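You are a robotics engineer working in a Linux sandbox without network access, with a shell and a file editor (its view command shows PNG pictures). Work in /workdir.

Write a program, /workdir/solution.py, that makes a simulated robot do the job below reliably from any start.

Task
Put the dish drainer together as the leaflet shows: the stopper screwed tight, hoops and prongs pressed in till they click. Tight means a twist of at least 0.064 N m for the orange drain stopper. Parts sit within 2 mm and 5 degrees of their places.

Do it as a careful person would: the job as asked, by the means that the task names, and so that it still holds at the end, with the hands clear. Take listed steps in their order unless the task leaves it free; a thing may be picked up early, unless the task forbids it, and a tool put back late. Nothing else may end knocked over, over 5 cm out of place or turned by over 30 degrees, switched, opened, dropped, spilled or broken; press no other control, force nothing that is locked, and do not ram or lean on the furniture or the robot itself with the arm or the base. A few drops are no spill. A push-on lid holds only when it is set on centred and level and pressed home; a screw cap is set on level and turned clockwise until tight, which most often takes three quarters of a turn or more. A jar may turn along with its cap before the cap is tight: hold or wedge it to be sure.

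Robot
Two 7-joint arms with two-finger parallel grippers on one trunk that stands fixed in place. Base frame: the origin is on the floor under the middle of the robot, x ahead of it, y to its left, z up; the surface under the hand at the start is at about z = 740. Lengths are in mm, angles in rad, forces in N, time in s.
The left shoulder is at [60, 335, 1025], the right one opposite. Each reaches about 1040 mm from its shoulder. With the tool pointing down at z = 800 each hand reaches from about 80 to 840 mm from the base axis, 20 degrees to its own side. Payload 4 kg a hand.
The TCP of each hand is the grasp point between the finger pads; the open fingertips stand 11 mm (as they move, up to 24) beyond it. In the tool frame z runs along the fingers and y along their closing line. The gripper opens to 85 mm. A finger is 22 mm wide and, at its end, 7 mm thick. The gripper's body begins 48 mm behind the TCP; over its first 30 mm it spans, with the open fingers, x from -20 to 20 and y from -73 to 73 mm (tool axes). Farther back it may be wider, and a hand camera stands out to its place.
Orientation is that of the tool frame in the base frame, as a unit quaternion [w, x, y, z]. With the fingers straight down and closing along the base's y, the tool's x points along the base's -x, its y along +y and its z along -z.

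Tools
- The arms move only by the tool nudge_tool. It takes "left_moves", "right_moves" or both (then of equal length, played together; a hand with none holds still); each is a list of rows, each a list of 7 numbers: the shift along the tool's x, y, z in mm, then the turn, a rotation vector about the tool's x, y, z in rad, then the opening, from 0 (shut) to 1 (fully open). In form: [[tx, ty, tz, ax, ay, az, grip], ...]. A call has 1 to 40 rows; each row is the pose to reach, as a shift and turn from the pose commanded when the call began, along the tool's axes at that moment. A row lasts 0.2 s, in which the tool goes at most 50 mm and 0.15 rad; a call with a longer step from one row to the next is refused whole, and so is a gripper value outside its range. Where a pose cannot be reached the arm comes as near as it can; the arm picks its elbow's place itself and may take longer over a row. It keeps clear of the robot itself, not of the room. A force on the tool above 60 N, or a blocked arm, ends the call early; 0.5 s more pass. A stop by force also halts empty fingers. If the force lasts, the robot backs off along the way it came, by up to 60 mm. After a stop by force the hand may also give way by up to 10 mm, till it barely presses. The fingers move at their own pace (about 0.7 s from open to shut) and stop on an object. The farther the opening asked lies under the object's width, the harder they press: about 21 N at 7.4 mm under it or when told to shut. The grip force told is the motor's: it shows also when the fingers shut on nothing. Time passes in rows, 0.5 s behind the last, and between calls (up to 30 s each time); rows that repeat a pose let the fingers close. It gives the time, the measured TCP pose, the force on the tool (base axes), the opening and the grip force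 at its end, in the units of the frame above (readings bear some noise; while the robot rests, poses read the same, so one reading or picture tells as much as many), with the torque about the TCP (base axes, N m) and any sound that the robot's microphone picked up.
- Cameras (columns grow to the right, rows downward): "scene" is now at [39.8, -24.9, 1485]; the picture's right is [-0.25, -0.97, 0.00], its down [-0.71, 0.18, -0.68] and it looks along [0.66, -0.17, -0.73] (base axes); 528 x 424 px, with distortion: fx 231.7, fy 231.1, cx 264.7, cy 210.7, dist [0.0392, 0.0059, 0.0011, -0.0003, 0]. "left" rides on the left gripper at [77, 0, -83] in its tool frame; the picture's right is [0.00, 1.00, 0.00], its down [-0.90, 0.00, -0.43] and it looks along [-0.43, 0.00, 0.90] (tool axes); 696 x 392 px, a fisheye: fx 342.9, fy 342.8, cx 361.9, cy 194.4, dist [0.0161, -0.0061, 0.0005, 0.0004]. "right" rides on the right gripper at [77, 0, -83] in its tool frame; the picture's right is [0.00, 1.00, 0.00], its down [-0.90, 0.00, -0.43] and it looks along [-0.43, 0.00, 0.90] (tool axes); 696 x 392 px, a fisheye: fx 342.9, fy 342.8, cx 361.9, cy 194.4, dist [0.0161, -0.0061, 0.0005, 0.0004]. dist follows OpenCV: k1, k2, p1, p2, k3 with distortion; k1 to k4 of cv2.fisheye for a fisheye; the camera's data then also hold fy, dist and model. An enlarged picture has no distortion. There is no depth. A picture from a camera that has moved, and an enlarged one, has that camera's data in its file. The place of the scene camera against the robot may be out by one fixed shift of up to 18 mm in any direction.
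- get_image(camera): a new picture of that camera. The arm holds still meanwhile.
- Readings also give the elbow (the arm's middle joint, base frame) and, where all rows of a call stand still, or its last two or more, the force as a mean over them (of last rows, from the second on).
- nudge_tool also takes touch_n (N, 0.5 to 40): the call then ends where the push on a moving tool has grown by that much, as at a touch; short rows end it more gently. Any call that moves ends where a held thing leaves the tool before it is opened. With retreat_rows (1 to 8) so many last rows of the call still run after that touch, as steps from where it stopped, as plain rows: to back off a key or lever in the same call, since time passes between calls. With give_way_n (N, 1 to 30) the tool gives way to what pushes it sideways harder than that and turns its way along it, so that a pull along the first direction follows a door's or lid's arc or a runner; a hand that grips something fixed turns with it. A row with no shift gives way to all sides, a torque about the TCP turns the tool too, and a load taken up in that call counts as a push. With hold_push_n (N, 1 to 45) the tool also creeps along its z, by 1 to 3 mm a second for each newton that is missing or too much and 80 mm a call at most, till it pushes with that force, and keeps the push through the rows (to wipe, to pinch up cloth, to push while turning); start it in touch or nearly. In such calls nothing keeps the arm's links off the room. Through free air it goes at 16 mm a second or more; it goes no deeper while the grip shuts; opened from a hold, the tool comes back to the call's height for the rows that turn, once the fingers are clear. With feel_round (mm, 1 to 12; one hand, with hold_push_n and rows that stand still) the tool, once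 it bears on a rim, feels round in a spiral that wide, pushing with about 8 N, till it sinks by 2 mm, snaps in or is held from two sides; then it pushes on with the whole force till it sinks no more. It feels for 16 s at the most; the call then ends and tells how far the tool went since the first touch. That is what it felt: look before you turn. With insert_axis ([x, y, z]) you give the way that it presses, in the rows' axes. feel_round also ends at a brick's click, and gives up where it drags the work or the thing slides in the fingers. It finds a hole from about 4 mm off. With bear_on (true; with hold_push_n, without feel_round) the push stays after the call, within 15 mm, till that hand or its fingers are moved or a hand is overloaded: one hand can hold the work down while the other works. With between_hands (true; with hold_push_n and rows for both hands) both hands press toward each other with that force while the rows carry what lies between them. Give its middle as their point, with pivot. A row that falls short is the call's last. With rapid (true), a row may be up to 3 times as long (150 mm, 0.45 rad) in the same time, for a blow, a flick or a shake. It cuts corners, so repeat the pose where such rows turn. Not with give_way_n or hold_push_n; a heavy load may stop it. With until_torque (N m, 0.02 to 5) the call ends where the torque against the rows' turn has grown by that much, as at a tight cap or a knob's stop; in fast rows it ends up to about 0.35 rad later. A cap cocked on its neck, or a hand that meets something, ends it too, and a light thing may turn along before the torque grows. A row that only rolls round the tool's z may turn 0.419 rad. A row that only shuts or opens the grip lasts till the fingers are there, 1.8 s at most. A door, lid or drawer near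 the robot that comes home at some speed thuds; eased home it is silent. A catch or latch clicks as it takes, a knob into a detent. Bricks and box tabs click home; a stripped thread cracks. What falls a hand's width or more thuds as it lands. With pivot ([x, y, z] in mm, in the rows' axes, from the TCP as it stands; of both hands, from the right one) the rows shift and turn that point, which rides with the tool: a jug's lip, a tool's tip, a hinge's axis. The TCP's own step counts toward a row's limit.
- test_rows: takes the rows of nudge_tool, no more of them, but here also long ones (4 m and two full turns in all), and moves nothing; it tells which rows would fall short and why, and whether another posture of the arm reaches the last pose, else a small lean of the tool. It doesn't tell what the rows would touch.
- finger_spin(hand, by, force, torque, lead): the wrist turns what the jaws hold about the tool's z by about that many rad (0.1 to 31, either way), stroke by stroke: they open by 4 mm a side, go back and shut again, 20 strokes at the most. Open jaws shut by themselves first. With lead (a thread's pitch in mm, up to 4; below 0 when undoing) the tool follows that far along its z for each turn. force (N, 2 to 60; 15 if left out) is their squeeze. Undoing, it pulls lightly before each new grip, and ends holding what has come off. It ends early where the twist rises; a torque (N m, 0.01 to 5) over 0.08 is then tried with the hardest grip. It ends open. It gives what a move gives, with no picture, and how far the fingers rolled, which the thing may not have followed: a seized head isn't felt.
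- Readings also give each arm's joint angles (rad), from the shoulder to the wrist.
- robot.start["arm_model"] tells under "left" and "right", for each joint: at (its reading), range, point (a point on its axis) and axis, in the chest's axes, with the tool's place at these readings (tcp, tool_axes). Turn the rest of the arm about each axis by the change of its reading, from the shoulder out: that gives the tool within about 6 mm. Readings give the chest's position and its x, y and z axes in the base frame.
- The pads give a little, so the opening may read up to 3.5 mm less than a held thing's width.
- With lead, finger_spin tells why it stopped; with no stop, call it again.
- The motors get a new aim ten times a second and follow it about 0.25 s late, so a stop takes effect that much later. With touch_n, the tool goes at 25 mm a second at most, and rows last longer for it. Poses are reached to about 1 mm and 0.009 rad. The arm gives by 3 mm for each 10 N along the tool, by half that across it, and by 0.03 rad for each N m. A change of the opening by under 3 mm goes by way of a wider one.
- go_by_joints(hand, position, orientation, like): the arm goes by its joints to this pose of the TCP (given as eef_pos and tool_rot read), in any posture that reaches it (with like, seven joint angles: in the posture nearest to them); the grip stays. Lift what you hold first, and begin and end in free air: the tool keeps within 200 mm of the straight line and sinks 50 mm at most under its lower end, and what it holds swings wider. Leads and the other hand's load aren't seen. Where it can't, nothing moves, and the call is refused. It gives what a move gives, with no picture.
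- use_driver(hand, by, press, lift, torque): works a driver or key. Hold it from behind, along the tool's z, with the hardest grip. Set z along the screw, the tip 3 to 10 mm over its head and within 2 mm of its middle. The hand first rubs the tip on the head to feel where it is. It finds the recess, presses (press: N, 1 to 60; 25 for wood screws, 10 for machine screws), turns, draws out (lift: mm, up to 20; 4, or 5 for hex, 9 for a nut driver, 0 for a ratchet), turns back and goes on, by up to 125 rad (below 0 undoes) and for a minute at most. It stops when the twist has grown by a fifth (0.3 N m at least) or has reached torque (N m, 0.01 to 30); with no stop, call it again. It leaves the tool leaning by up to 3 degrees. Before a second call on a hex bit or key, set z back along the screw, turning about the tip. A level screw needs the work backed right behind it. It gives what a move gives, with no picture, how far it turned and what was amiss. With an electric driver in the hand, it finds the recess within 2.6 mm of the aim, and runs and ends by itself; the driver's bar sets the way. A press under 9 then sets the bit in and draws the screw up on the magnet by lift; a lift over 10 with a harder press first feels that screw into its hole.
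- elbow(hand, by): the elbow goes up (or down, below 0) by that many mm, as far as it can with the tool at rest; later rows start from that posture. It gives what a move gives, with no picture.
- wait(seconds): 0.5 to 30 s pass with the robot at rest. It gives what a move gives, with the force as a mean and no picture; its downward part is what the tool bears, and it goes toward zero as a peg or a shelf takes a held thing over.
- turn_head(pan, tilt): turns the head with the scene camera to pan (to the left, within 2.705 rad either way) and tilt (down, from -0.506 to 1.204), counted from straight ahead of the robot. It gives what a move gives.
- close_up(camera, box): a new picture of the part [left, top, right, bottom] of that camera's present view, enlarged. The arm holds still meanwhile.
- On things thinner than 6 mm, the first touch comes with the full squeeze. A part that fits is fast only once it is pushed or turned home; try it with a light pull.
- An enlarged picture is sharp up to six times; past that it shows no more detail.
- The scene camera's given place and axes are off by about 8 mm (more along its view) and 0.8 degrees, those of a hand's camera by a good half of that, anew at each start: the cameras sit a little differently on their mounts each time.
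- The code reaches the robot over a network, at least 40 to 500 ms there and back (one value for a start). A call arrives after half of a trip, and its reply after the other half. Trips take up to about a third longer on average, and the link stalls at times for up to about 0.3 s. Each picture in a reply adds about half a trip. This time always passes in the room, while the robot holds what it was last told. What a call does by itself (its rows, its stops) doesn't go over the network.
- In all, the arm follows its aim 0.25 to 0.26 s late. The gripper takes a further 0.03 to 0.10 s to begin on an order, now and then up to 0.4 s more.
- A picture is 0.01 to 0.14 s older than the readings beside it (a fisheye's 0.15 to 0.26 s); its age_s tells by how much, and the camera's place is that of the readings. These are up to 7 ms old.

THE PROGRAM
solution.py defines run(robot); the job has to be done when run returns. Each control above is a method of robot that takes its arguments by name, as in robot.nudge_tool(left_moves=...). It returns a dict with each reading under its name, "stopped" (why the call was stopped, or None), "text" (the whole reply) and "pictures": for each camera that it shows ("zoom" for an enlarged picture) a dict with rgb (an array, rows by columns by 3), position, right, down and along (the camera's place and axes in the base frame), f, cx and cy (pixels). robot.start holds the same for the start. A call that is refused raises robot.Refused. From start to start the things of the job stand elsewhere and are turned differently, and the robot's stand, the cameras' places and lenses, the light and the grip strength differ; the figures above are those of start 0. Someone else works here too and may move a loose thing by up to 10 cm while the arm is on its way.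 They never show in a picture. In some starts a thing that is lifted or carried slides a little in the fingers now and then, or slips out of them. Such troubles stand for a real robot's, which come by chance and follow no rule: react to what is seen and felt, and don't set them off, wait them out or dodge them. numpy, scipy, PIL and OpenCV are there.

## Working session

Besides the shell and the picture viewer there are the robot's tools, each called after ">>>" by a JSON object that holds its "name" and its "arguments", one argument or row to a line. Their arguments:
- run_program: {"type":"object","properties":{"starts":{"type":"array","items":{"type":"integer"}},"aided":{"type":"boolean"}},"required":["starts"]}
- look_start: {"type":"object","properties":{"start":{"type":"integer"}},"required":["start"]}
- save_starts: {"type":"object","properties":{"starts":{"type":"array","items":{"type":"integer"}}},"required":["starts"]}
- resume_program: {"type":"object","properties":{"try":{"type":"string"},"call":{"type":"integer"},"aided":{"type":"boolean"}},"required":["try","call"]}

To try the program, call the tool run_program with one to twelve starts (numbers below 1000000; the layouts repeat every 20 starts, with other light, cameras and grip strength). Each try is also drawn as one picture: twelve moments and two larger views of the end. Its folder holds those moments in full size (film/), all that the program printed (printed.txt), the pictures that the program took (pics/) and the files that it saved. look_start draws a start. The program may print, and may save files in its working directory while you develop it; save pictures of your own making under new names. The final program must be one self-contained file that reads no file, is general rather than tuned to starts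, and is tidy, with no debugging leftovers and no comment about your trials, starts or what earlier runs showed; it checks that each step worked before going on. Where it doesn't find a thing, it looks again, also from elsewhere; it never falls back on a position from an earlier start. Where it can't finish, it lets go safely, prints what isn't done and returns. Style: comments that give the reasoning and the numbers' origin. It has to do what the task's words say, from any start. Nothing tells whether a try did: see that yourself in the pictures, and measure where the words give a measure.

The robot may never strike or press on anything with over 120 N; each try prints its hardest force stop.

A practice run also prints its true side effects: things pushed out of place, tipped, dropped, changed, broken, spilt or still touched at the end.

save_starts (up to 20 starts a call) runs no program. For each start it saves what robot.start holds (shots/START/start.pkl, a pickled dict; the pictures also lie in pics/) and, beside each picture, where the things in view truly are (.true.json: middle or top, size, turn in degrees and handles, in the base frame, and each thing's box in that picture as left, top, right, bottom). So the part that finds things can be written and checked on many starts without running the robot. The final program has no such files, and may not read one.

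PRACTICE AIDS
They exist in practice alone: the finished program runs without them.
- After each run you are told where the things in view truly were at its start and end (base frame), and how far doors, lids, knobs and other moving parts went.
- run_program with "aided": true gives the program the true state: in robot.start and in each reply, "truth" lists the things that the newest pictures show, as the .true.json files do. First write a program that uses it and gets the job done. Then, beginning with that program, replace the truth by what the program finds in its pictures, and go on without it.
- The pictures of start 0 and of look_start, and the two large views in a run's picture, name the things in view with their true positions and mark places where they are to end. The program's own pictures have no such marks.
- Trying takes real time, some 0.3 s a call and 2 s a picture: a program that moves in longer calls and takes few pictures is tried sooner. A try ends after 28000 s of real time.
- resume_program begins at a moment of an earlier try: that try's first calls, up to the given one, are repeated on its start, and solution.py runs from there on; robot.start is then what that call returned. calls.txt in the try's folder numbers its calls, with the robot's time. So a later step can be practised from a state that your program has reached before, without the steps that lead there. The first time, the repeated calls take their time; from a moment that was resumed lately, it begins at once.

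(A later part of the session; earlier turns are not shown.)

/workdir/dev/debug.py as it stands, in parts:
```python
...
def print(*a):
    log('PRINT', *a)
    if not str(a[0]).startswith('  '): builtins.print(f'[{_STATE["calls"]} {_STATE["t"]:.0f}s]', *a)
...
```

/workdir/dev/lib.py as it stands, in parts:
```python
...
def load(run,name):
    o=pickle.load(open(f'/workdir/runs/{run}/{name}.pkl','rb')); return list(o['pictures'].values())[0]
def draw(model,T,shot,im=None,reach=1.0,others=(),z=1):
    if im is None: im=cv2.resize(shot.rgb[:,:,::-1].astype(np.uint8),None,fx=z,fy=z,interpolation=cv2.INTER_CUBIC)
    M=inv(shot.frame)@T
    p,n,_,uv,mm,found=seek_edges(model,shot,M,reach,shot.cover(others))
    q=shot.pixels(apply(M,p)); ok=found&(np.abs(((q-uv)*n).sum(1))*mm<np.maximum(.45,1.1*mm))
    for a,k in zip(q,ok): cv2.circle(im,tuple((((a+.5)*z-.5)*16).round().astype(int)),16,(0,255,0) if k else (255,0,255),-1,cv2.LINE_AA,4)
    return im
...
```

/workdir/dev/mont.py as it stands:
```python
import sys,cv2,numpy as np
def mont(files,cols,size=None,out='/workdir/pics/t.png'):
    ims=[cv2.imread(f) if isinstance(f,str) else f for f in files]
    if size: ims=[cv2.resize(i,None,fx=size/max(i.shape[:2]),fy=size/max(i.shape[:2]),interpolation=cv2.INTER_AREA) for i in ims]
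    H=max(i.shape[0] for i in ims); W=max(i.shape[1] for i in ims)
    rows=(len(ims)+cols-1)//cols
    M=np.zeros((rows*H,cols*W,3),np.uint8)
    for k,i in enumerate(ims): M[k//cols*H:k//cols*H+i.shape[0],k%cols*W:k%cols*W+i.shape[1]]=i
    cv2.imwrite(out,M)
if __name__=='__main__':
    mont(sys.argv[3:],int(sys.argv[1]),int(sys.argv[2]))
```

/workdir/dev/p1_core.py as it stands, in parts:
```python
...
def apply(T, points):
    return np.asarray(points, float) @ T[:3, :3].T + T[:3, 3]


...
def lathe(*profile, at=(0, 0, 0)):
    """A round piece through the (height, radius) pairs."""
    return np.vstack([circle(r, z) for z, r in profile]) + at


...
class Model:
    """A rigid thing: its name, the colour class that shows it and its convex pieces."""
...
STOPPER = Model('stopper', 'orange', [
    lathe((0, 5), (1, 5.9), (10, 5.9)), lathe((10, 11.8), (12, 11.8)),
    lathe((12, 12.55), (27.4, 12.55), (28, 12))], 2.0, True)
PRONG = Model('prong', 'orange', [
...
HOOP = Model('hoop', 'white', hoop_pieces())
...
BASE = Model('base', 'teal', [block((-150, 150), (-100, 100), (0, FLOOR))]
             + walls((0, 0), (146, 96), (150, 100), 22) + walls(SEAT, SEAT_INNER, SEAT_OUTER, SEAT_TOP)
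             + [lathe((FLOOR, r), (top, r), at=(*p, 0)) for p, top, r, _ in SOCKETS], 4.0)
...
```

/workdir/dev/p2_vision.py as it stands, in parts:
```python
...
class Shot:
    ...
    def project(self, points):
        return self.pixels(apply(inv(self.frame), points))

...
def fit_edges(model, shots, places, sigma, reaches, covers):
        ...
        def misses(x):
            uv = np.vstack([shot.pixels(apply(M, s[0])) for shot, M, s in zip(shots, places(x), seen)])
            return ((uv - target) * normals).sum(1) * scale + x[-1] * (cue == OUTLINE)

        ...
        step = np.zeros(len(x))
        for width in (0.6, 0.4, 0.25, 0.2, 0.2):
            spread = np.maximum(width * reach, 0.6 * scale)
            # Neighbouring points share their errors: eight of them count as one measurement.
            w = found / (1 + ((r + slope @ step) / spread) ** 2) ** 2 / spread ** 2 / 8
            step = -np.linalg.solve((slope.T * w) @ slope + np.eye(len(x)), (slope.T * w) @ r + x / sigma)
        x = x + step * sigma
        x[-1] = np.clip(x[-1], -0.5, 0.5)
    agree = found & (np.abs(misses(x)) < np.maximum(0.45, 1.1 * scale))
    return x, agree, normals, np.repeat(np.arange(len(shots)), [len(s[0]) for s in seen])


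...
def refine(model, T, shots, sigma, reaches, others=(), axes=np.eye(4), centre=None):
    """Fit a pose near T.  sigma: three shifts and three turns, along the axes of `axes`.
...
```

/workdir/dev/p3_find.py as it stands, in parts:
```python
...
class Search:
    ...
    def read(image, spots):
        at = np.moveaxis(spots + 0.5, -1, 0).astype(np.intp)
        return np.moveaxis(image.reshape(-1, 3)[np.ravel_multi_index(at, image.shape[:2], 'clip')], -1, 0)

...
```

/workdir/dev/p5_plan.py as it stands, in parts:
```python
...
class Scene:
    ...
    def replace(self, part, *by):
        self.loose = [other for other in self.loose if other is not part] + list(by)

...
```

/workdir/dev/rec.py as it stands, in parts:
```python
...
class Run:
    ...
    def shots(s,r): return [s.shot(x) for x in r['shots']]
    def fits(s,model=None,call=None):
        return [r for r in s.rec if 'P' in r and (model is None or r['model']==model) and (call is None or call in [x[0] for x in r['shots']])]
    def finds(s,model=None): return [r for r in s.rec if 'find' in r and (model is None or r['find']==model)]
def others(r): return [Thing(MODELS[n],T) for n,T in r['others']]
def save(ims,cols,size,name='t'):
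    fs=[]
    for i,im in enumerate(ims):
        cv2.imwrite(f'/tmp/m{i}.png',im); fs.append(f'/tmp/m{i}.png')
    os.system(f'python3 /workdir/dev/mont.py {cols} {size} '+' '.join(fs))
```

```bash
cd /workdir/dev; export OMP_NUM_THREADS=1 OPENBLAS_NUM_THREADS=1; cat > t30.py <<'E'
from rec import *
R=Run('015_start41')
ims=[]
for c in (459,462,465,783,786,789):
    r=[r for r in R.finds('hoop') if c in [x[0] for x in r['shots']]][0]
    s=[x for x in R.shots(r) if x.call==c][0]
    ims.append(draw(HOOP,r['found'][0],s,others=others(r)))
save(ims,3,440)
E
python3 t30.py; python3 - <<'E'
import pickle
s=pickle.load(open('/workdir/shots/0/start.pkl','rb'))
for side in ('left','right'):
    m=s['arm_model'][side]
    print(side, m if not isinstance(m,dict) else {k:(v if k!='joints' else [(j['at'],j['range']) for j in v]) for k,v in m.items()})
E
```

```text
left {'at': [-0.08639, 0.42167, -0.54542, 1.39661, 0.21729, 1.38213, 2.68083], 'range': [[-3.05433, 3.05433], [-2.19911, 2.19911], [-3.05433, 3.05433], [0.03491, 2.53073], [-3.05433, 3.05433], [-2.04204, 2.04204], [-3.05433, 3.05433]], 'point': [[60.0, 330.0, -128.4], [59.5, 335.4, 0.0], [144.8, 349.1, 191.9], [228.1, 350.9, 385.2], [409.0, 254.2, 347.7], [502.1, 207.8, 328.0], [502.1, 207.5, 160.5]], 'axis': [[0.0, 0.0, -1.0], [-0.0864, 0.9963, 0.0], [0.4078, 0.0353, 0.9124], [0.3978, 0.8926, -0.2124], [0.8801, -0.4366, -0.1865], [0.4443, 0.8959, -0.0007], [0.0006, -0.001, -1.0]], 'slides': [False, False, False, False, False, False, False], 'tcp': [502.2, 207.3, 18.5], 'tool_axes': [[-1.0, -0.0003, -0.0006], [-0.0003, 1.0, -0.001], [0.0006, -0.001, -1.0]]}
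right {'at': [-0.17959, 0.30264, -0.77999, 1.55107, 0.2152, 1.37602, 2.52235], 'range': [[-3.05433, 3.05433], [-2.19911, 2.19911], [-3.05433, 3.05433], [0.03491, 2.53073], [-3.05433, 3.05433], [-2.04204, 2.04204], [-3.05433, 3.05433]], 'point': [[60.0, -330.0, -128.4], [59.0, -335.3, 0.0], [119.6, -352.8, 200.8], [177.9, -358.7, 403.0], [341.0, -234.8, 364.1], [425.6, -174.3, 343.6], [425.5, -174.2, 176.2]], 'axis': [[0.0, 0.0, 1.0], [0.1786, 0.9839, 0.0], [-0.2933, 0.0532, -0.9545], [-0.5334, 0.8195, 0.2096], [-0.799, -0.5695, 0.1931], [-0.5804, 0.8143, 0.0001], [-0.0004, -0.0003, 1.0]], 'slides': [False, False, False, False, False, False, False], 'tcp': [425.6, -174.1, 34.1], 'tool_axes': [[-1.0, 0.0, -0.0004], [0.0, 1.0, 0.0003], [0.0004, 0.0003, -1.0]]}
```

View /workdir/pics/t.png

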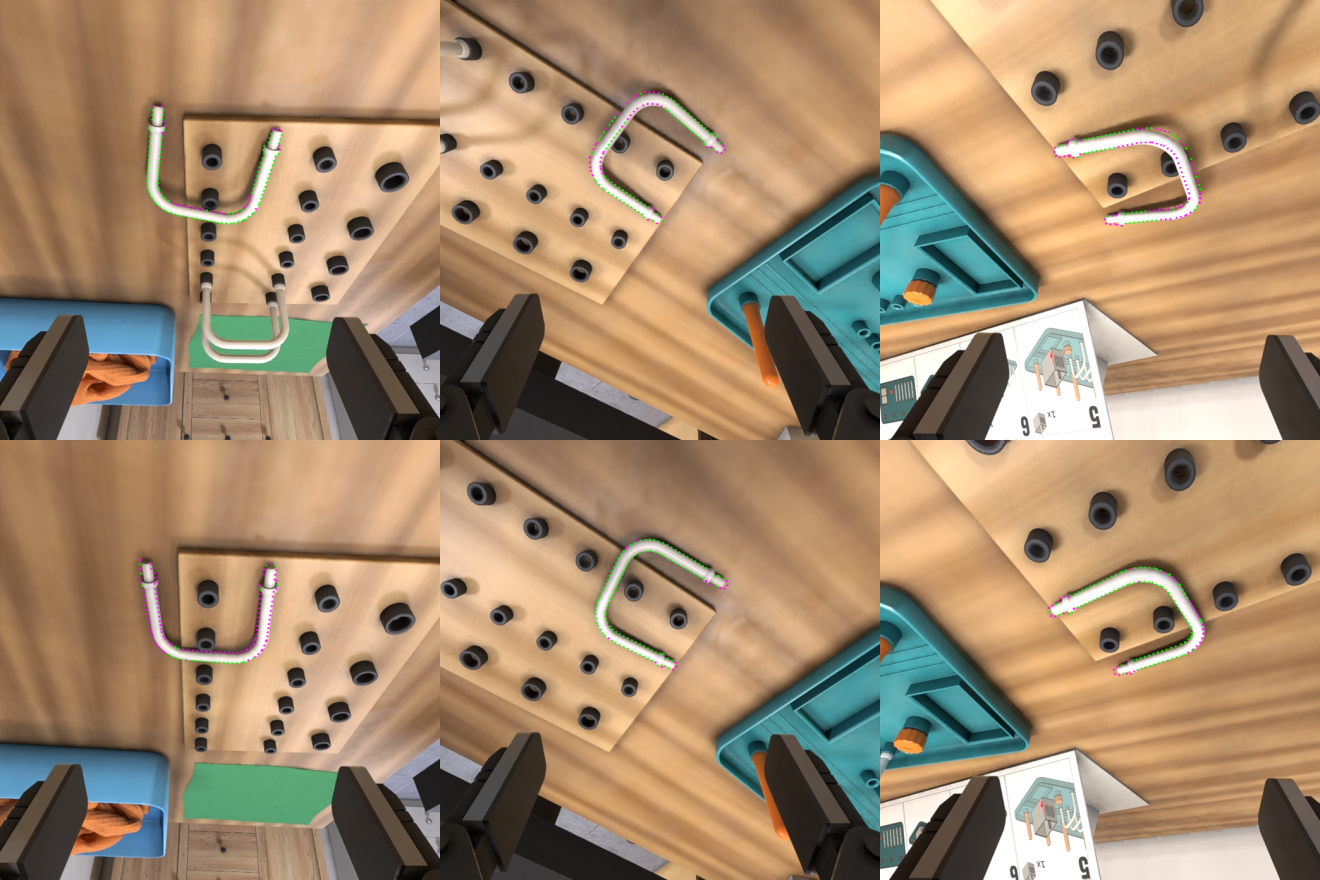

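```bash
cd /workdir/runs; show(){ awk -v r=$2 'BEGIN{split(r,a,",")} {n=substr($0,2,4)+0; if (n>=a[1] && n<=a[2]) print}' 015_start$1/log.txt | sed 's/ q \[.*\] / /' | cut -c1-200 | grep -v "nudge" ; echo; }; show 58 60,135 | grep -v "^.*find [phd]" | head -60; show 58 195,215; 
```

```text
[  61   81.4]      elbow 0 {'hand': 'right', 'by': 200} [292.6, -495.8, 1001.9] tilt 21.7 yaw 48.7 F [-0.6, -0.8, 0.1] gap 85.0  
[  66   86.5]      elbow 0 {'hand': 'right', 'by': 200} [489.9, -556.1, 1012.1] tilt 14.2 yaw 41.5 F [-0.7, -0.5, 1.0] gap 85.0  
[  72   93.1]       [412.2, -21.2, 797.5] tilt 0.0 yaw -87.0 
[  72   93.1]       [401.7, 158.6, 797.5] tilt 0.0 yaw -87.2 
[  72   93.1]       [408.5, 38.9, 797.5] tilt 0.0 yaw -87.6 
[  72   93.1]       [404.5, 98.4, 797.4] tilt 0.0 yaw -87.2 
[  72   93.1]       [495.5, 179.2, 791.1] tilt 0.0 yaw 3.3 
[  72   93.1]       [505.3, 11.3, 790.8] tilt 0.0 yaw 2.9 
[  72   93.1]       [502.5, 53.1, 790.9] tilt 0.0 yaw 3.1 
[  72   93.1]       [507.0, -30.6, 791.1] tilt 0.0 yaw 3.1 
[  72   93.1]       [498.5, 137.2, 791.1] tilt 0.0 yaw 3.0 
[  72   93.1]       [500.2, 95.2, 790.9] tilt 0.0 yaw 3.0 
[  72   93.1]       [380.6, -497.7, 793.4] tilt 0.0 yaw -79.8 
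[  72   93.1] find stopper 1 of 1 pics [12, 15, 18, 21, 26, 29, 32, 35, 40, 43, 46, 49, 54, 59, 64, 69, 72] 4.6s
[  72   93.1]       [286.9, -494.6, 754.4] tilt 176.3 yaw 110.5 
[  72   93.1]       [458.9, -665.5, 777.0] tilt 0.0 yaw -75.5 
[  72   93.1] board hoop board [465.2, 71.0, 750.9] tilt 0.0 yaw -87.0
[  72   93.1] board fittings board [448.2, -517.0, 754.9] tilt 0.0 yaw -70.5
[  72   93.1] == take stopper
[  72   93.1] == study stopper
[  74  128.2]      elbow 0 {'hand': 'right', 'by': 200} [281.4, -515.5, 914.7] tilt 12.3 yaw 24.7 F [-0.4, 0.1, 0.4] gap 85.0  
[  83  141.3] find stopper 1 of 1 pics [77, 80, 83] 1.5s
[  83  141.3]       [286.6, -494.7, 754.2] tilt 179.6 yaw 17.6  | err [0.6, 0.3, 0.2] true tilt 180 yaw -170.0
[  83  141.3] plan stopper [286.6, -494.7, 754.2] tilt 179.6 yaw 17.6 24 1.8s None
[  83  141.3] plan stopper [286.6, -494.7, 754.2] tilt 179.6 yaw 17.6 36 1.7s None
[  83  141.3] plan stopper [286.6, -494.7, 754.2] tilt 179.6 yaw 17.6 72 1.7s None
[  83  141.3] PRINT Looking again: no stopper is seen where it can be gripped.
[  83  141.3] == look_again
[  83  141.3] == survey
[  83  141.3] == find_base
[  85  153.1]      elbow 0 {'hand': 'right', 'by': 200} [483.0, -196.8, 1123.6] tilt 0.1 yaw -33.8 F [-0.3, 0.0, 0.3] gap 85.0  
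[  94  163.4]   fit base pics [94] q 0.94 moved 3.8 [516.9, -219.8, 748.1] tilt 0.0 yaw 2.2  | err [-0.1, -0.8, -2.9] true tilt 0 yaw 2.0
[  94  163.4]   fit base pics [94] q 0.88 moved 2.6 [516.5, -218.3, 749.9] tilt 0.0 yaw 2.2  | err [-0.5, 0.7, -1.1] true tilt 0 yaw 2.0
[  94  163.4]   fit base pics [94] q 0.10 moved 2.5 [517.0, -221.0, 748.1] tilt 0.0 yaw -177.4  | err [0.0, -2.0, -2.9] true tilt 0 yaw 2.0
[  96  169.6]      elbow 0 {'hand': 'right', 'by': 200} [290.8, -496.3, 998.3] tilt 21.4 yaw 49.2 F [0.0, 0.6, -0.5] gap 85.0  
[ 101  174.9]      elbow 0 {'hand': 'right', 'by': 200} [306.2, -628.6, 1011.7] tilt 14.5 yaw 21.1 F [-0.5, -0.9, -0.7] gap 85.0  
[ 127  208.2]      elbow 0 {'hand': 'right', 'by': 200} [360.2, -305.9, 1010.5] tilt 14.4 yaw -70.5 F [0.5, 0.0, 0.0] gap 85.0  
[ 132  213.1]      elbow 0 {'hand': 'right', 'by': 200} [536.8, -418.7, 1014.0] tilt 14.4 yaw -78.1 F [0.4, 0.3, 0.5] gap 85.0  

[ 196  372.2]      elbow 0 {'hand': 'right', 'by': 200} [555.1, -275.8, 897.1] tilt 45.0 yaw 62.6 F [-0.3, -0.3, -0.7] gap 25.5  
[ 199  373.2]   fit stopper pics [198, 199] q 0.42 moved 0.4 [562.1, -260.3, 879.3] tilt 0.2 yaw 62.0  | err [0.1, 1.7, 0.3] true tilt 0 yaw 106.0
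[ 199  373.2]   HELD stopper true-gripped [1.4, -0.8, -0.6] true-est [1.3, -0.7, -0.9] tilt true 0 gripped 0.2 est 0.2
[ 199  373.2]   fit base pics [198, 199] q 0.99 moved 2.3 [517.6, -219.2, 751.6] tilt 0.0 yaw 2.3  | err [0.6, -0.2, 0.6] true tilt 0 yaw 2.0
[ 202  378.0]   fit stopper pics [201, 202] q 0.30 moved 0.5 [562.0, -261.1, 784.3] tilt 0.1 yaw 61.9  | err [1.0, 0.9, 0.3] true tilt 0 yaw 106.0
[ 202  378.0]   HELD stopper true-gripped [1.5, 0.4, -0.4] true-est [1.1, 0.5, -0.7] tilt true 0 gripped 0.2 est 0.1
[ 202  378.0]   fit base pics [201, 202] q 0.81 moved 1.0 [517.0, -218.9, 752.0] tilt 0.1 yaw 2.4  | err [0.0, 0.1, 1.0] true tilt 0 yaw 2.0
[ 204  382.1] == fasten stopper
[ 204  382.1] == screw stopper
[ 206  384.4] == regrip stopper
[ 208  384.4]   fit base pics [207, 208] q 0.55 moved 1.3 [516.8, -219.5, 751.7] tilt 0.1 yaw 2.3  | err [-0.2, 0.5, 0.7] true tilt 0 yaw 2.0
[ 208  384.4]   fit base pics [207] q 0.00 moved 0.0 [517.0, -218.9, 752.3] tilt 0.0 yaw 2.4  | err [0.0, 1.1, 1.3] true tilt 0 yaw 2.0
[ 208  384.4]   fit base pics [207] q 0.59 moved 1.7 [516.9, -218.8, 751.5] tilt 0.0 yaw 1.9  | err [-0.1, 1.2, 0.5] true tilt 0 yaw 2.0
[ 208  384.4]   fit base pics [207] q 0.18 moved 2.3 [517.4, -218.3, 753.2] tilt 0.0 yaw -177.2  | err [0.4, 1.7, 2.2] true tilt 0 yaw 2.0
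[ 208  384.4] PRINT Looking again: the base is not where it was.
[ 208  384.4] == look_again
[ 209  387.2] == survey
[ 209  387.2] == find_base
[ 214  398.7]      elbow 0 {'hand': 'right', 'by': 200} [484.5, -195.6, 1123.4] tilt 0.1 yaw -33.8 F [-0.1, 0.3, 0.1] gap 85.3  
```

```bash
cd /workdir/runs; grep -h "Looking again\|Stopped" 015_start4[0235]/log.txt 015_start48/log.txt 015_start5[289]/log.txt | cut -c1-110 | head -60; tail -3 015_start44/log.txt | cut -c1-200; cat 015_start44/printed.txt | tail -5; tail -3 015_start44/calls.txt
```

```text
[ 439  770.1] PRINT Looking again: the base is not where it was.
[ 582 1004.3] PRINT Looking again: the base is not where it was.
[ 694 1186.8] PRINT Looking again: the base is not where it was.
[ 812 1371.1] PRINT Looking again: the base is not where it was.
[ 199  364.8] PRINT Looking again: the stopper is not in its place.
[ 252  448.6] PRINT Looking again: no stopper is seen where it can be gripped.
[ 307  547.4] PRINT Looking again: no stopper is seen where it can be gripped.
[ 400  688.2] PRINT Looking again: no stopper is seen where it can be gripped.
[ 493  843.7] PRINT Looking again: no stopper is seen where it can be gripped.
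[ 580  988.3] PRINT Looking again: no stopper is seen where it can be gripped.
[ 671 1140.6] PRINT Looking again: no stopper is seen where it can be gripped.
[ 758 1282.3] PRINT Looking again: no stopper is seen where it can be gripped.
[ 849 1433.4] PRINT Looking again: no stopper is seen where it can be gripped.
[ 944 1589.7] PRINT Looking again: no stopper is seen where it can be gripped.
[ 204  349.8] PRINT Looking again: the stopper is not in its place.
[ 261  431.2] PRINT Looking again: no stopper is seen where it can be gripped.
[ 327  554.4] PRINT Looking again: no stopper is seen where it can be gripped.
[ 431  713.5] PRINT Looking again: no stopper is seen where it can be gripped.
[ 547  888.1] PRINT Looking again: no stopper is seen where it can be gripped.
[ 649 1045.7] PRINT Looking again: no stopper is seen where it can be gripped.
[ 759 1212.4] PRINT Looking again: no stopper is seen where it can be gripped.
[ 859 1365.7] PRINT Looking again: no stopper is seen where it can be gripped.
[ 973 1538.4] PRINT Looking again: no stopper is seen where it can be gripped.
[1058 1647.1] PRINT Looking again: no stopper is seen where it can be gripped.
[ 117  219.4] PRINT Looking again: the stopper is not where it was.
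[ 311  535.5] PRINT Looking again: the stopper is not in its place.
[ 406  651.3] PRINT Looking again: no stopper is seen where it can be gripped.
[ 501  782.6] PRINT Looking again: no stopper is seen where it can be gripped.
[ 596  915.6] PRINT Looking again: no stopper is seen where it can be gripped.
[ 691 1048.0] PRINT Looking again: no stopper is seen where it can be gripped.
[ 790 1184.0] PRINT Looking again: no stopper is seen where it can be gripped.
[ 889 1324.0] PRINT Looking again: no stopper is seen where it can be gripped.
[ 988 1462.4] PRINT Looking again: no stopper is seen where it can be gripped.
[ 489  886.7] PRINT Looking again: the base is not where it was.
[ 588 1038.4] PRINT Looking again: the base is not where it was.
[ 682 1187.8] PRINT Looking again: the base is not where it was.
[ 820 1389.6] PRINT Looking again: the base is not where it was.
[ 955 1588.8] PRINT Looking again: the base is not where it was.
[1091 1791.2] PRINT Looking again: the base is not where it was.
[1229 1991.6] PRINT Looking again: the base is not where it was.
[1370 2196.4] PRINT Looking again: the base is not where it was.
[1510 2400.6] PRINT Looking again: the base is not where it was.
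[1649 2612.0] PRINT Looking again: the base is not where it was.
[ 451  780.6] PRINT Looking again: the base is not where it was.
[ 523  895.5] PRINT Looking again: the base is not to be seen.
[ 592 1003.0] PRINT Looking again: the base is not to be seen.
[ 661 1110.3] PRINT Looking again: the base is not to be seen.
[ 735 1229.6] PRINT Looking again: the base is not to be seen.
[ 873 1437.5] PRINT Looking again: the base is not where it was.
[ 946 1553.2] PRINT Looking again: the base is not to be seen.
[1018 1674.1] PRINT Looking again: the base is not to be seen.
[1090 1791.5] PRINT Looking again: the base is not to be seen.
[1159 1902.3] PRINT Looking again: the base is not to be seen.
[  83  141.3] PRINT Looking again: no stopper is seen where it can be gripped.
[ 208  384.4] PRINT Looking again: the base is not where it was.
[  62   95.9]       [669.3, -484.4, 785.5] tilt 0.8 yaw -85.8 
[  62   95.9] find stopper 1 of 1 pics [12, 15, 18, 21, 24, 27, 30, 33, 36, 39, 42, 45, 48, 53, 56, 59, 62] 5.1s
[  62   95.9]       [595.4, -475.5, 753.0] tilt 0.0 yaw 2.0 
60 94.9 s nudge_tool
61 95.9 s nudge_tool
62 96.1 s get_image
```

```bash
cd /workdir/runs; show(){ awk -v r=$2 'BEGIN{split(r,a,",")} {n=substr($0,2,4)+0; if (n>=a[1] && n<=a[2]) print}' 015_start$1/log.txt | sed 's/ q \[.*\] / /' | cut -c1-180 ; echo; }; show 58 150,196 | grep -E "plan|PRINT|fit|find st|==|err"; show 45 95,117 | grep -E "plan|PRINT|fit|find st|==|err"; show 45 170,230 | grep -E "plan|PRINT|fit|find st|==|err" | head -20;  show 52 425,452 | grep -E "PRINT|fit|==|err"
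```

```text
[ 153  257.2] find stopper 1 of 1 pics [143, 148, 153] 1.1s
[ 153  257.2]       [286.3, -495.3, 752.9] tilt 175.6 yaw 135.3  | err [0.3, -0.3, -1.1] true tilt 180 yaw -170.0
[ 153  257.2] plan stopper [286.3, -495.3, 752.9] tilt 175.6 yaw 135.3 24 3.3s None
[ 153  257.2] plan stopper [286.3, -495.3, 752.9] tilt 175.6 yaw 135.3 36 3.2s None
[ 153  257.2] plan stopper [286.3, -495.3, 752.9] tilt 175.6 yaw 135.3 72 3.2s grasp [10.7, 0.0, 2.0] tilt 150 cost 1.50 pick 1.23 gap 29.9
[ 156  279.7]   fit stopper pics [156] q 0.52 moved 0.9 [286.3, -495.1, 753.1] tilt 177.6 yaw 59.8  | err [0.3, -0.1, -0.9] true tilt 180 yaw -170.0
[ 158  284.0]   fit stopper pics [158] q 0.59 moved 1.5 [285.8, -495.3, 753.5] tilt 175.5 yaw 56.5  | err [-0.2, -0.3, -0.5] true tilt 180 yaw -170.0
[ 161  288.8] == deliver stopper
[ 162  291.4] == put_down
[ 166  300.5]   fit stopper pics [166] q 0.44 moved 0.4 [572.1, -389.7, 878.0] tilt 89.9 yaw -156.1  | err [0.1, 1.3, -1.0] true tilt 94 yaw 154.0
[ 170  312.6] == take stopper
[ 170  312.6] == study stopper
[ 183  335.7] find stopper 1 of 1 pics [173, 178, 183] 1.2s
[ 183  335.7]       [570.4, -391.6, 752.6] tilt 90.1 yaw -29.8  | err [0.4, 0.4, -0.4] true tilt 90 yaw 151.0
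[ 183  335.7] plan stopper [570.4, -391.6, 752.6] tilt 90.1 yaw -29.8 24 7.5s grasp [-15.5, 0.0, 30.3] tilt 45 cost 0.79 pick 0.88 gap 41.5
[ 187  351.7]   fit stopper pics [187] q 0.64 moved 1.7 [570.1, -390.5, 752.8] tilt 90.9 yaw -148.1  | err [0.1, 1.5, -0.2] true tilt 90 yaw 151.0
[ 189  356.1]   fit stopper pics [189] q 0.65 moved 1.6 [571.0, -391.4, 752.9] tilt 89.9 yaw -27.7  | err [1.0, 0.6, -0.1] true tilt 90 yaw 151.0
[ 193  362.0] == deliver stopper
[ 194  364.6] == insert stopper
[  96  175.5]   fit stopper pics [96] q 0.59 moved 0.1 [528.0, -540.4, 883.4] tilt 0.3 yaw 90.0  | err [-1.0, -0.4, 4.4] true tilt 2 yaw 135.0
[ 100  187.5] == take stopper
[ 100  187.5] == study stopper
[ 113  211.0] find stopper 1 of 1 pics [103, 108, 113] 1.1s
[ 113  211.0]       [530.2, -541.7, 753.8] tilt 0.0 yaw -119.2  | err [-0.8, -0.7, -0.2] true tilt 0 yaw 135.0
[ 113  211.0] plan stopper [530.2, -541.7, 753.8] tilt 0.0 yaw -119.2 24 0.1s grasp [0.0, 0.0, 29.9] tilt 0 cost 0.00 pick 0.01 gap 41.5
[ 115  215.1]   fit stopper pics [115] q 0.72 moved 1.0 [530.3, -542.6, 753.8] tilt 0.0 yaw -133.8  | err [-0.7, -1.6, -0.2] true tilt 0 yaw 135.0
[ 117  219.4]   fit stopper pics [117] q 0.50 moved 1.1 [530.8, -542.0, 753.8] tilt 0.0 yaw -132.9  | err [-0.2, -1.0, -0.2] true tilt 0 yaw 135.0
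[ 117  219.4] PRINT Looking again: the stopper is not where it was.
[ 117  219.4] == look_again
[ 173  297.4] find stopper 1 of 1 pics [129, 132, 137, 142, 145, 148, 151, 154, 157, 160, 163, 168, 173] 3.2s
[ 173  297.4] board fittings board [388.1, -430.1, 754.3] tilt 0.0 yaw -93.0
[ 173  297.4] == take stopper
[ 173  297.4] == study stopper
[ 184  334.1] find stopper 1 of 1 pics [176, 179, 184] 1.2s
[ 184  334.1]       [530.1, -542.0, 753.8] tilt 0.0 yaw 10.9  | err [-0.9, -1.0, -0.2] true tilt 0 yaw 135.0
[ 184  334.1] plan stopper [530.1, -542.0, 753.8] tilt 0.0 yaw 10.9 24 0.1s grasp [0.0, 0.0, 29.9] tilt 0 cost 0.00 pick 0.00 gap 41.5
[ 188  340.0]   fit stopper pics [188] q 0.65 moved 0.6 [530.0, -541.4, 753.9] tilt 0.0 yaw 41.0  | err [-1.0, -0.4, -0.1] true tilt 0 yaw 135.0
[ 190  344.3]   fit stopper pics [190] q 0.62 moved 0.6 [530.0, -541.4, 753.9] tilt 0.0 yaw 43.2  | err [-1.0, -0.4, -0.1] true tilt 0 yaw 135.0
[ 193  349.4] == deliver stopper
[ 194  352.0] == insert stopper
[ 197  355.4]   fit stopper pics [196, 197] q 0.19 moved 1.0 [363.7, -141.0, 882.9] tilt 0.3 yaw 73.4  | err [-1.3, -1.0, 0.9] true tilt 1 yaw 161.0
[ 197  355.4]   fit base pics [196, 197] q 0.82 moved 1.0 [406.9, -187.1, 750.8] tilt 0.1 yaw 178.4  | err [-2.1, -1.1, -0.2] true tilt 0 yaw 179.0
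[ 200  360.5]   fit stopper pics [199, 200] q 0.40 moved 0.9 [365.7, -140.5, 782.5] tilt 0.1 yaw 73.3  | err [-1.3, -1.5, 0.5] true tilt 0 yaw 161.0
[ 200  360.5]   fit base pics [199, 200] q 0.98 moved 0.8 [407.3, -187.1, 751.4] tilt 0.1 yaw 178.4  | err [-1.7, -1.1, 0.4] true tilt 0 yaw 179.0
[ 206  365.8]   fit stopper pics [205, 206] q 0.33 moved 0.7 [365.4, -141.7, 783.2] tilt 0.2 yaw 73.3  | err [-0.6, -1.7, 0.2] true tilt 0 yaw 161.0
[ 206  365.8]   fit base pics [205, 206] q 0.98 moved 0.3 [407.2, -187.2, 751.1] tilt 0.0 yaw 178.4  | err [-1.8, -1.2, 0.1] true tilt 0 yaw 179.0
[ 210  371.6] == fasten stopper
[ 210  371.6] == screw stopper
[ 212  373.9] == regrip stopper
[ 426  730.5]   fit holder pics [426] q 1.00 moved 0.3 [381.0, -500.7, 784.8] tilt 0.0 yaw -176.6  | err [-1.0, -0.7, -0.2] true tilt 0 yaw 3.0
[ 430  738.3] == deliver holder
[ 431  740.9] == insert holder
[ 434  745.8]   fit holder pics [433, 434] q 0.85 moved 1.3 [434.4, -322.6, 903.5] tilt 0.4 yaw -81.2  | err [-0.6, -0.6, -0.5] true tilt 0 yaw 99.0
[ 434  745.8]   fit base pics [433, 434] q 0.56 moved 0.9 [452.5, -211.2, 751.5] tilt 0.0 yaw -81.1  | err [-0.5, -1.2, 0.5] true tilt 0 yaw -81.0
[ 434  745.8]   fit base pics [433] q 0.65 moved 2.8 [454.1, -209.5, 749.9] tilt 0.0 yaw -80.9  | err [1.1, 0.5, -1.1] true tilt 0 yaw -81.0
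[ 434  745.8]   fit base pics [433] q 0.82 moved 2.8 [452.9, -208.8, 751.3] tilt 0.0 yaw -81.2  | err [-0.1, 1.2, 0.3] true tilt 0 yaw -81.0
[ 434  745.8]   fit base pics [433] q 0.27 moved 2.7 [452.8, -209.0, 749.1] tilt 0.0 yaw 98.6  | err [-0.2, 1.0, -1.9] true tilt 0 yaw -81.0
[ 437  751.0]   fit holder pics [436, 437] q 0.96 moved 1.0 [434.6, -321.0, 806.7] tilt 0.2 yaw -81.1  | err [-0.4, 0.0, -0.3] true tilt 0 yaw 99.0
[ 437  751.0]   fit base pics [436, 437] q 0.80 moved 1.8 [452.4, -210.3, 751.1] tilt 0.0 yaw -81.1  | err [-0.6, -0.3, 0.1] true tilt 0 yaw -81.0
[ 439  755.8] == fasten holder
[ 442  761.3] == in_place holder
[ 451  780.6]   fit base pics [445, 448, 451] q 0.58 moved 0.5 [452.4, -210.2, 751.0] tilt 0.1 yaw -81.1  | err [-0.6, -0.2, 0.0] true tilt 0 yaw -81.0
[ 451  780.6]   fit base pics [445] q 0.81 moved 1.2 [451.5, -210.3, 750.7] tilt 0.0 yaw -81.1  | err [-1.5, -0.3, -0.3] true tilt 0 yaw -81.0
[ 451  780.6]   fit base pics [445] q 0.59 moved 0.6 [451.7, -210.5, 750.8] tilt 0.0 yaw -81.1  | err [-1.3, -0.5, -0.2] true tilt 0 yaw -81.0
[ 451  780.6]   fit base pics [445] q 0.05 moved 2.0 [450.0, -209.2, 750.0] tilt 0.0 yaw 98.8  | err [-3.0, 0.8, -1.0] true tilt 0 yaw -81.0
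[ 451  780.6] PRINT Looking again: the base is not where it was.
[ 451  780.6] == look_again
[ 451  780.6] == survey
[ 451  780.6] == find_base
```

```bash
cd /workdir/dev; export OMP_NUM_THREADS=1 OPENBLAS_NUM_THREADS=1; cat > t30.py <<'E'
from rec import *
def crop(model,T,s,oth,z=3,size=440):
    im=draw(model,T,s,others=oth,z=z); uv=s.project(apply(T,model.corners))*z
    c=((uv.min(0)+uv.max(0))/2).astype(int); h=int(np.ptp(uv,axis=0).max()*0.6)+10
    im=cv2.copyMakeBorder(im,h,h,h,h,cv2.BORDER_CONSTANT)
    return cv2.resize(im[c[1]:c[1]+2*h,c[0]:c[0]+2*h],(size,size),interpolation=cv2.INTER_AREA)
if __name__=='__main__':
  ims=[]
  for run,c in (('015_start45',117),('015_start45',200),('015_start42',199)):
    R=Run(run); r=R.fits('stopper',c)[-1]
    for s in R.shots(r):
        if s.fisheye is None: ims.append(crop(STOPPER,r['P'],s,others(r)))
  R=Run('015_start58'); r=R.fits('stopper',189)[-1]; ims.append(crop(STOPPER,r['P'],R.shots(r)[0],others(r)))
  save(ims,3,440)
E
python3 t30.py
```

```text
(no output)
```

View /workdir/pics/t.png

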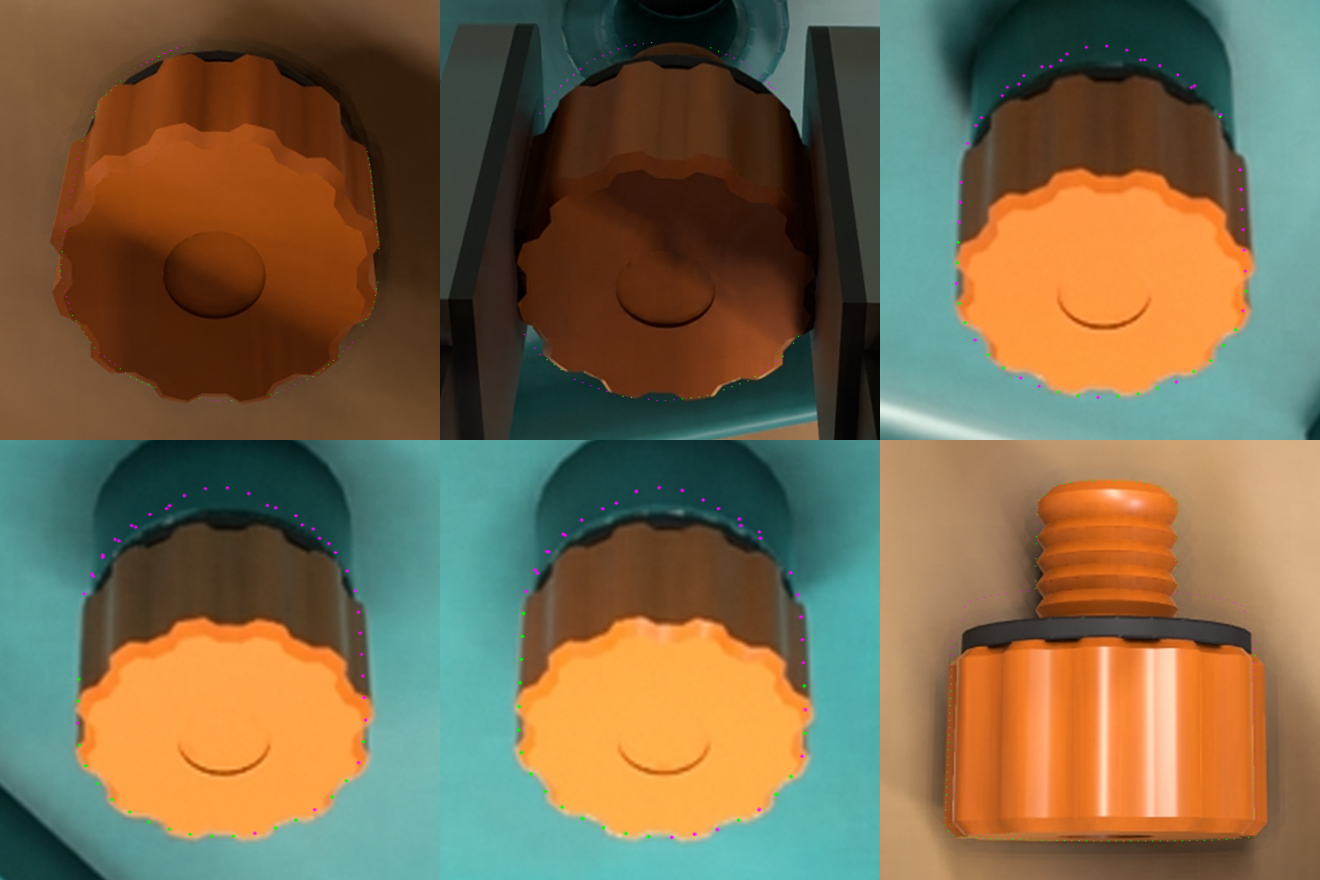

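```bash
cd /workdir/dev; export OMP_NUM_THREADS=1 OPENBLAS_NUM_THREADS=1; cat > t31.py <<'E'
from rec import *
data=[]
for n in (40,42,43,45,48,52,58,59):
    R=Run(f'015_start{n}')
    fs=R.fits('stopper')
    for r in fs[:3]+fs[-1:]: data.append((r,R.shots(r)))
print(len(data))
def model(g,h,r,c,rg=12.0):
    return Model('stopper','orange',[lathe((0,5),(1,5.8),(g,5.8)),lathe((g,rg),(h,rg)),lathe((h,r-c),(h+c,r),(28-c,r),(28,r-c))],4.0,True)
def test(*a):
    m=model(*a); qs=[]
    for r,sh in data:
        P,q=refine(m,r['T'],sh,r['sigma'],r['reaches'],others(r),r['axes'],r['centre']); qs.append(q)
    print(a,'mean %.3f min %.2f'%(np.mean(qs),min(qs)),np.round(np.reshape(qs,(-1,4)).mean(0),2),flush=True)
for a in ((10,12,12.55,.6),(11,13,12.6,.8),(11.5,13,12.6,.8),(12,13.5,12.6,.8),(12,14,12.6,.8),(12,14,12.8,.8),(12,14,12.8,1.2),(12,13.2,12.8,1.0),(12.5,14,12.8,1.)): test(*a)
E
python3 t31.py
```

```text
32
(10, 12, 12.55, 0.6) mean 0.559 min 0.32 [0.67 0.66 0.48 0.43]
(11, 13, 12.6, 0.8) mean 0.665 min 0.33 [0.82 0.79 0.54 0.51]
(11.5, 13, 12.6, 0.8) mean 0.684 min 0.36 [0.79 0.79 0.59 0.56]
(12, 13.5, 12.6, 0.8) mean 0.717 min 0.40 [0.81 0.85 0.64 0.57]
(12, 14, 12.6, 0.8) mean 0.710 min 0.32 [0.8  0.86 0.62 0.56]
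(12, 14, 12.8, 0.8) mean 0.719 min 0.36 [0.86 0.85 0.61 0.56]
(12, 14, 12.8, 1.2) mean 0.736 min 0.28 [0.84 0.89 0.62 0.59]
(12, 13.2, 12.8, 1.0) mean 0.737 min 0.36 [0.85 0.86 0.66 0.58]
(12.5, 14, 12.8, 1.0) mean 0.743 min 0.38 [0.85 0.89 0.65 0.59]
```

```bash
cd /workdir/dev; export OMP_NUM_THREADS=1 OPENBLAS_NUM_THREADS=1; python3 - <<'E'
import re
s=open('p1_core.py').read()
s=s.replace("""    lathe((0, 5), (1, 5.9), (10, 5.9)), lathe((10, 11.8), (12, 11.8)),
    lathe((12, 12.55), (27.4, 12.55), (28, 12))], 2.0, True)""","""    lathe((0, 5), (1, 5.8), (12, 5.8)), lathe((12, 12), (13.5, 12)),
    lathe((13.5, 11.8), (14.5, 12.8), (27, 12.8), (28, 11.8))], 2.0, True)""")
open('p1_core.py','w').write(s)
s=open('p2_vision.py').read()
s=s.replace("""    agree = found & (np.abs(misses(x)) < np.maximum(0.45, 1.1 * scale))""","""    allowed = 0.9 if model is STOPPER else 0.45     # its knurl has grooves 1.2 deep
    agree = found & (np.abs(misses(x)) < np.maximum(allowed, 1.1 * scale))""")
open('p2_vision.py','w').write(s)
E
cat > t32.py <<'E'
from rec import *
ims=[]
for run,c,k in (('015_start52',434,0),('015_start58',208,0),('015_start52',451,0)):
    R=Run(run); r=R.fits('base',c)[k]
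    for s in R.shots(r)[:2]:
        im=draw(BASE,r['P'],s,others=others(r),z=1)
        if s.fisheye is not None: im=draw(BASE,r['P'],s,others=others(r),z=2)[:,300:1084]
        ims.append(im)
save(ims,3,500)
E
python3 t32.py
```

```text
(no output)
```

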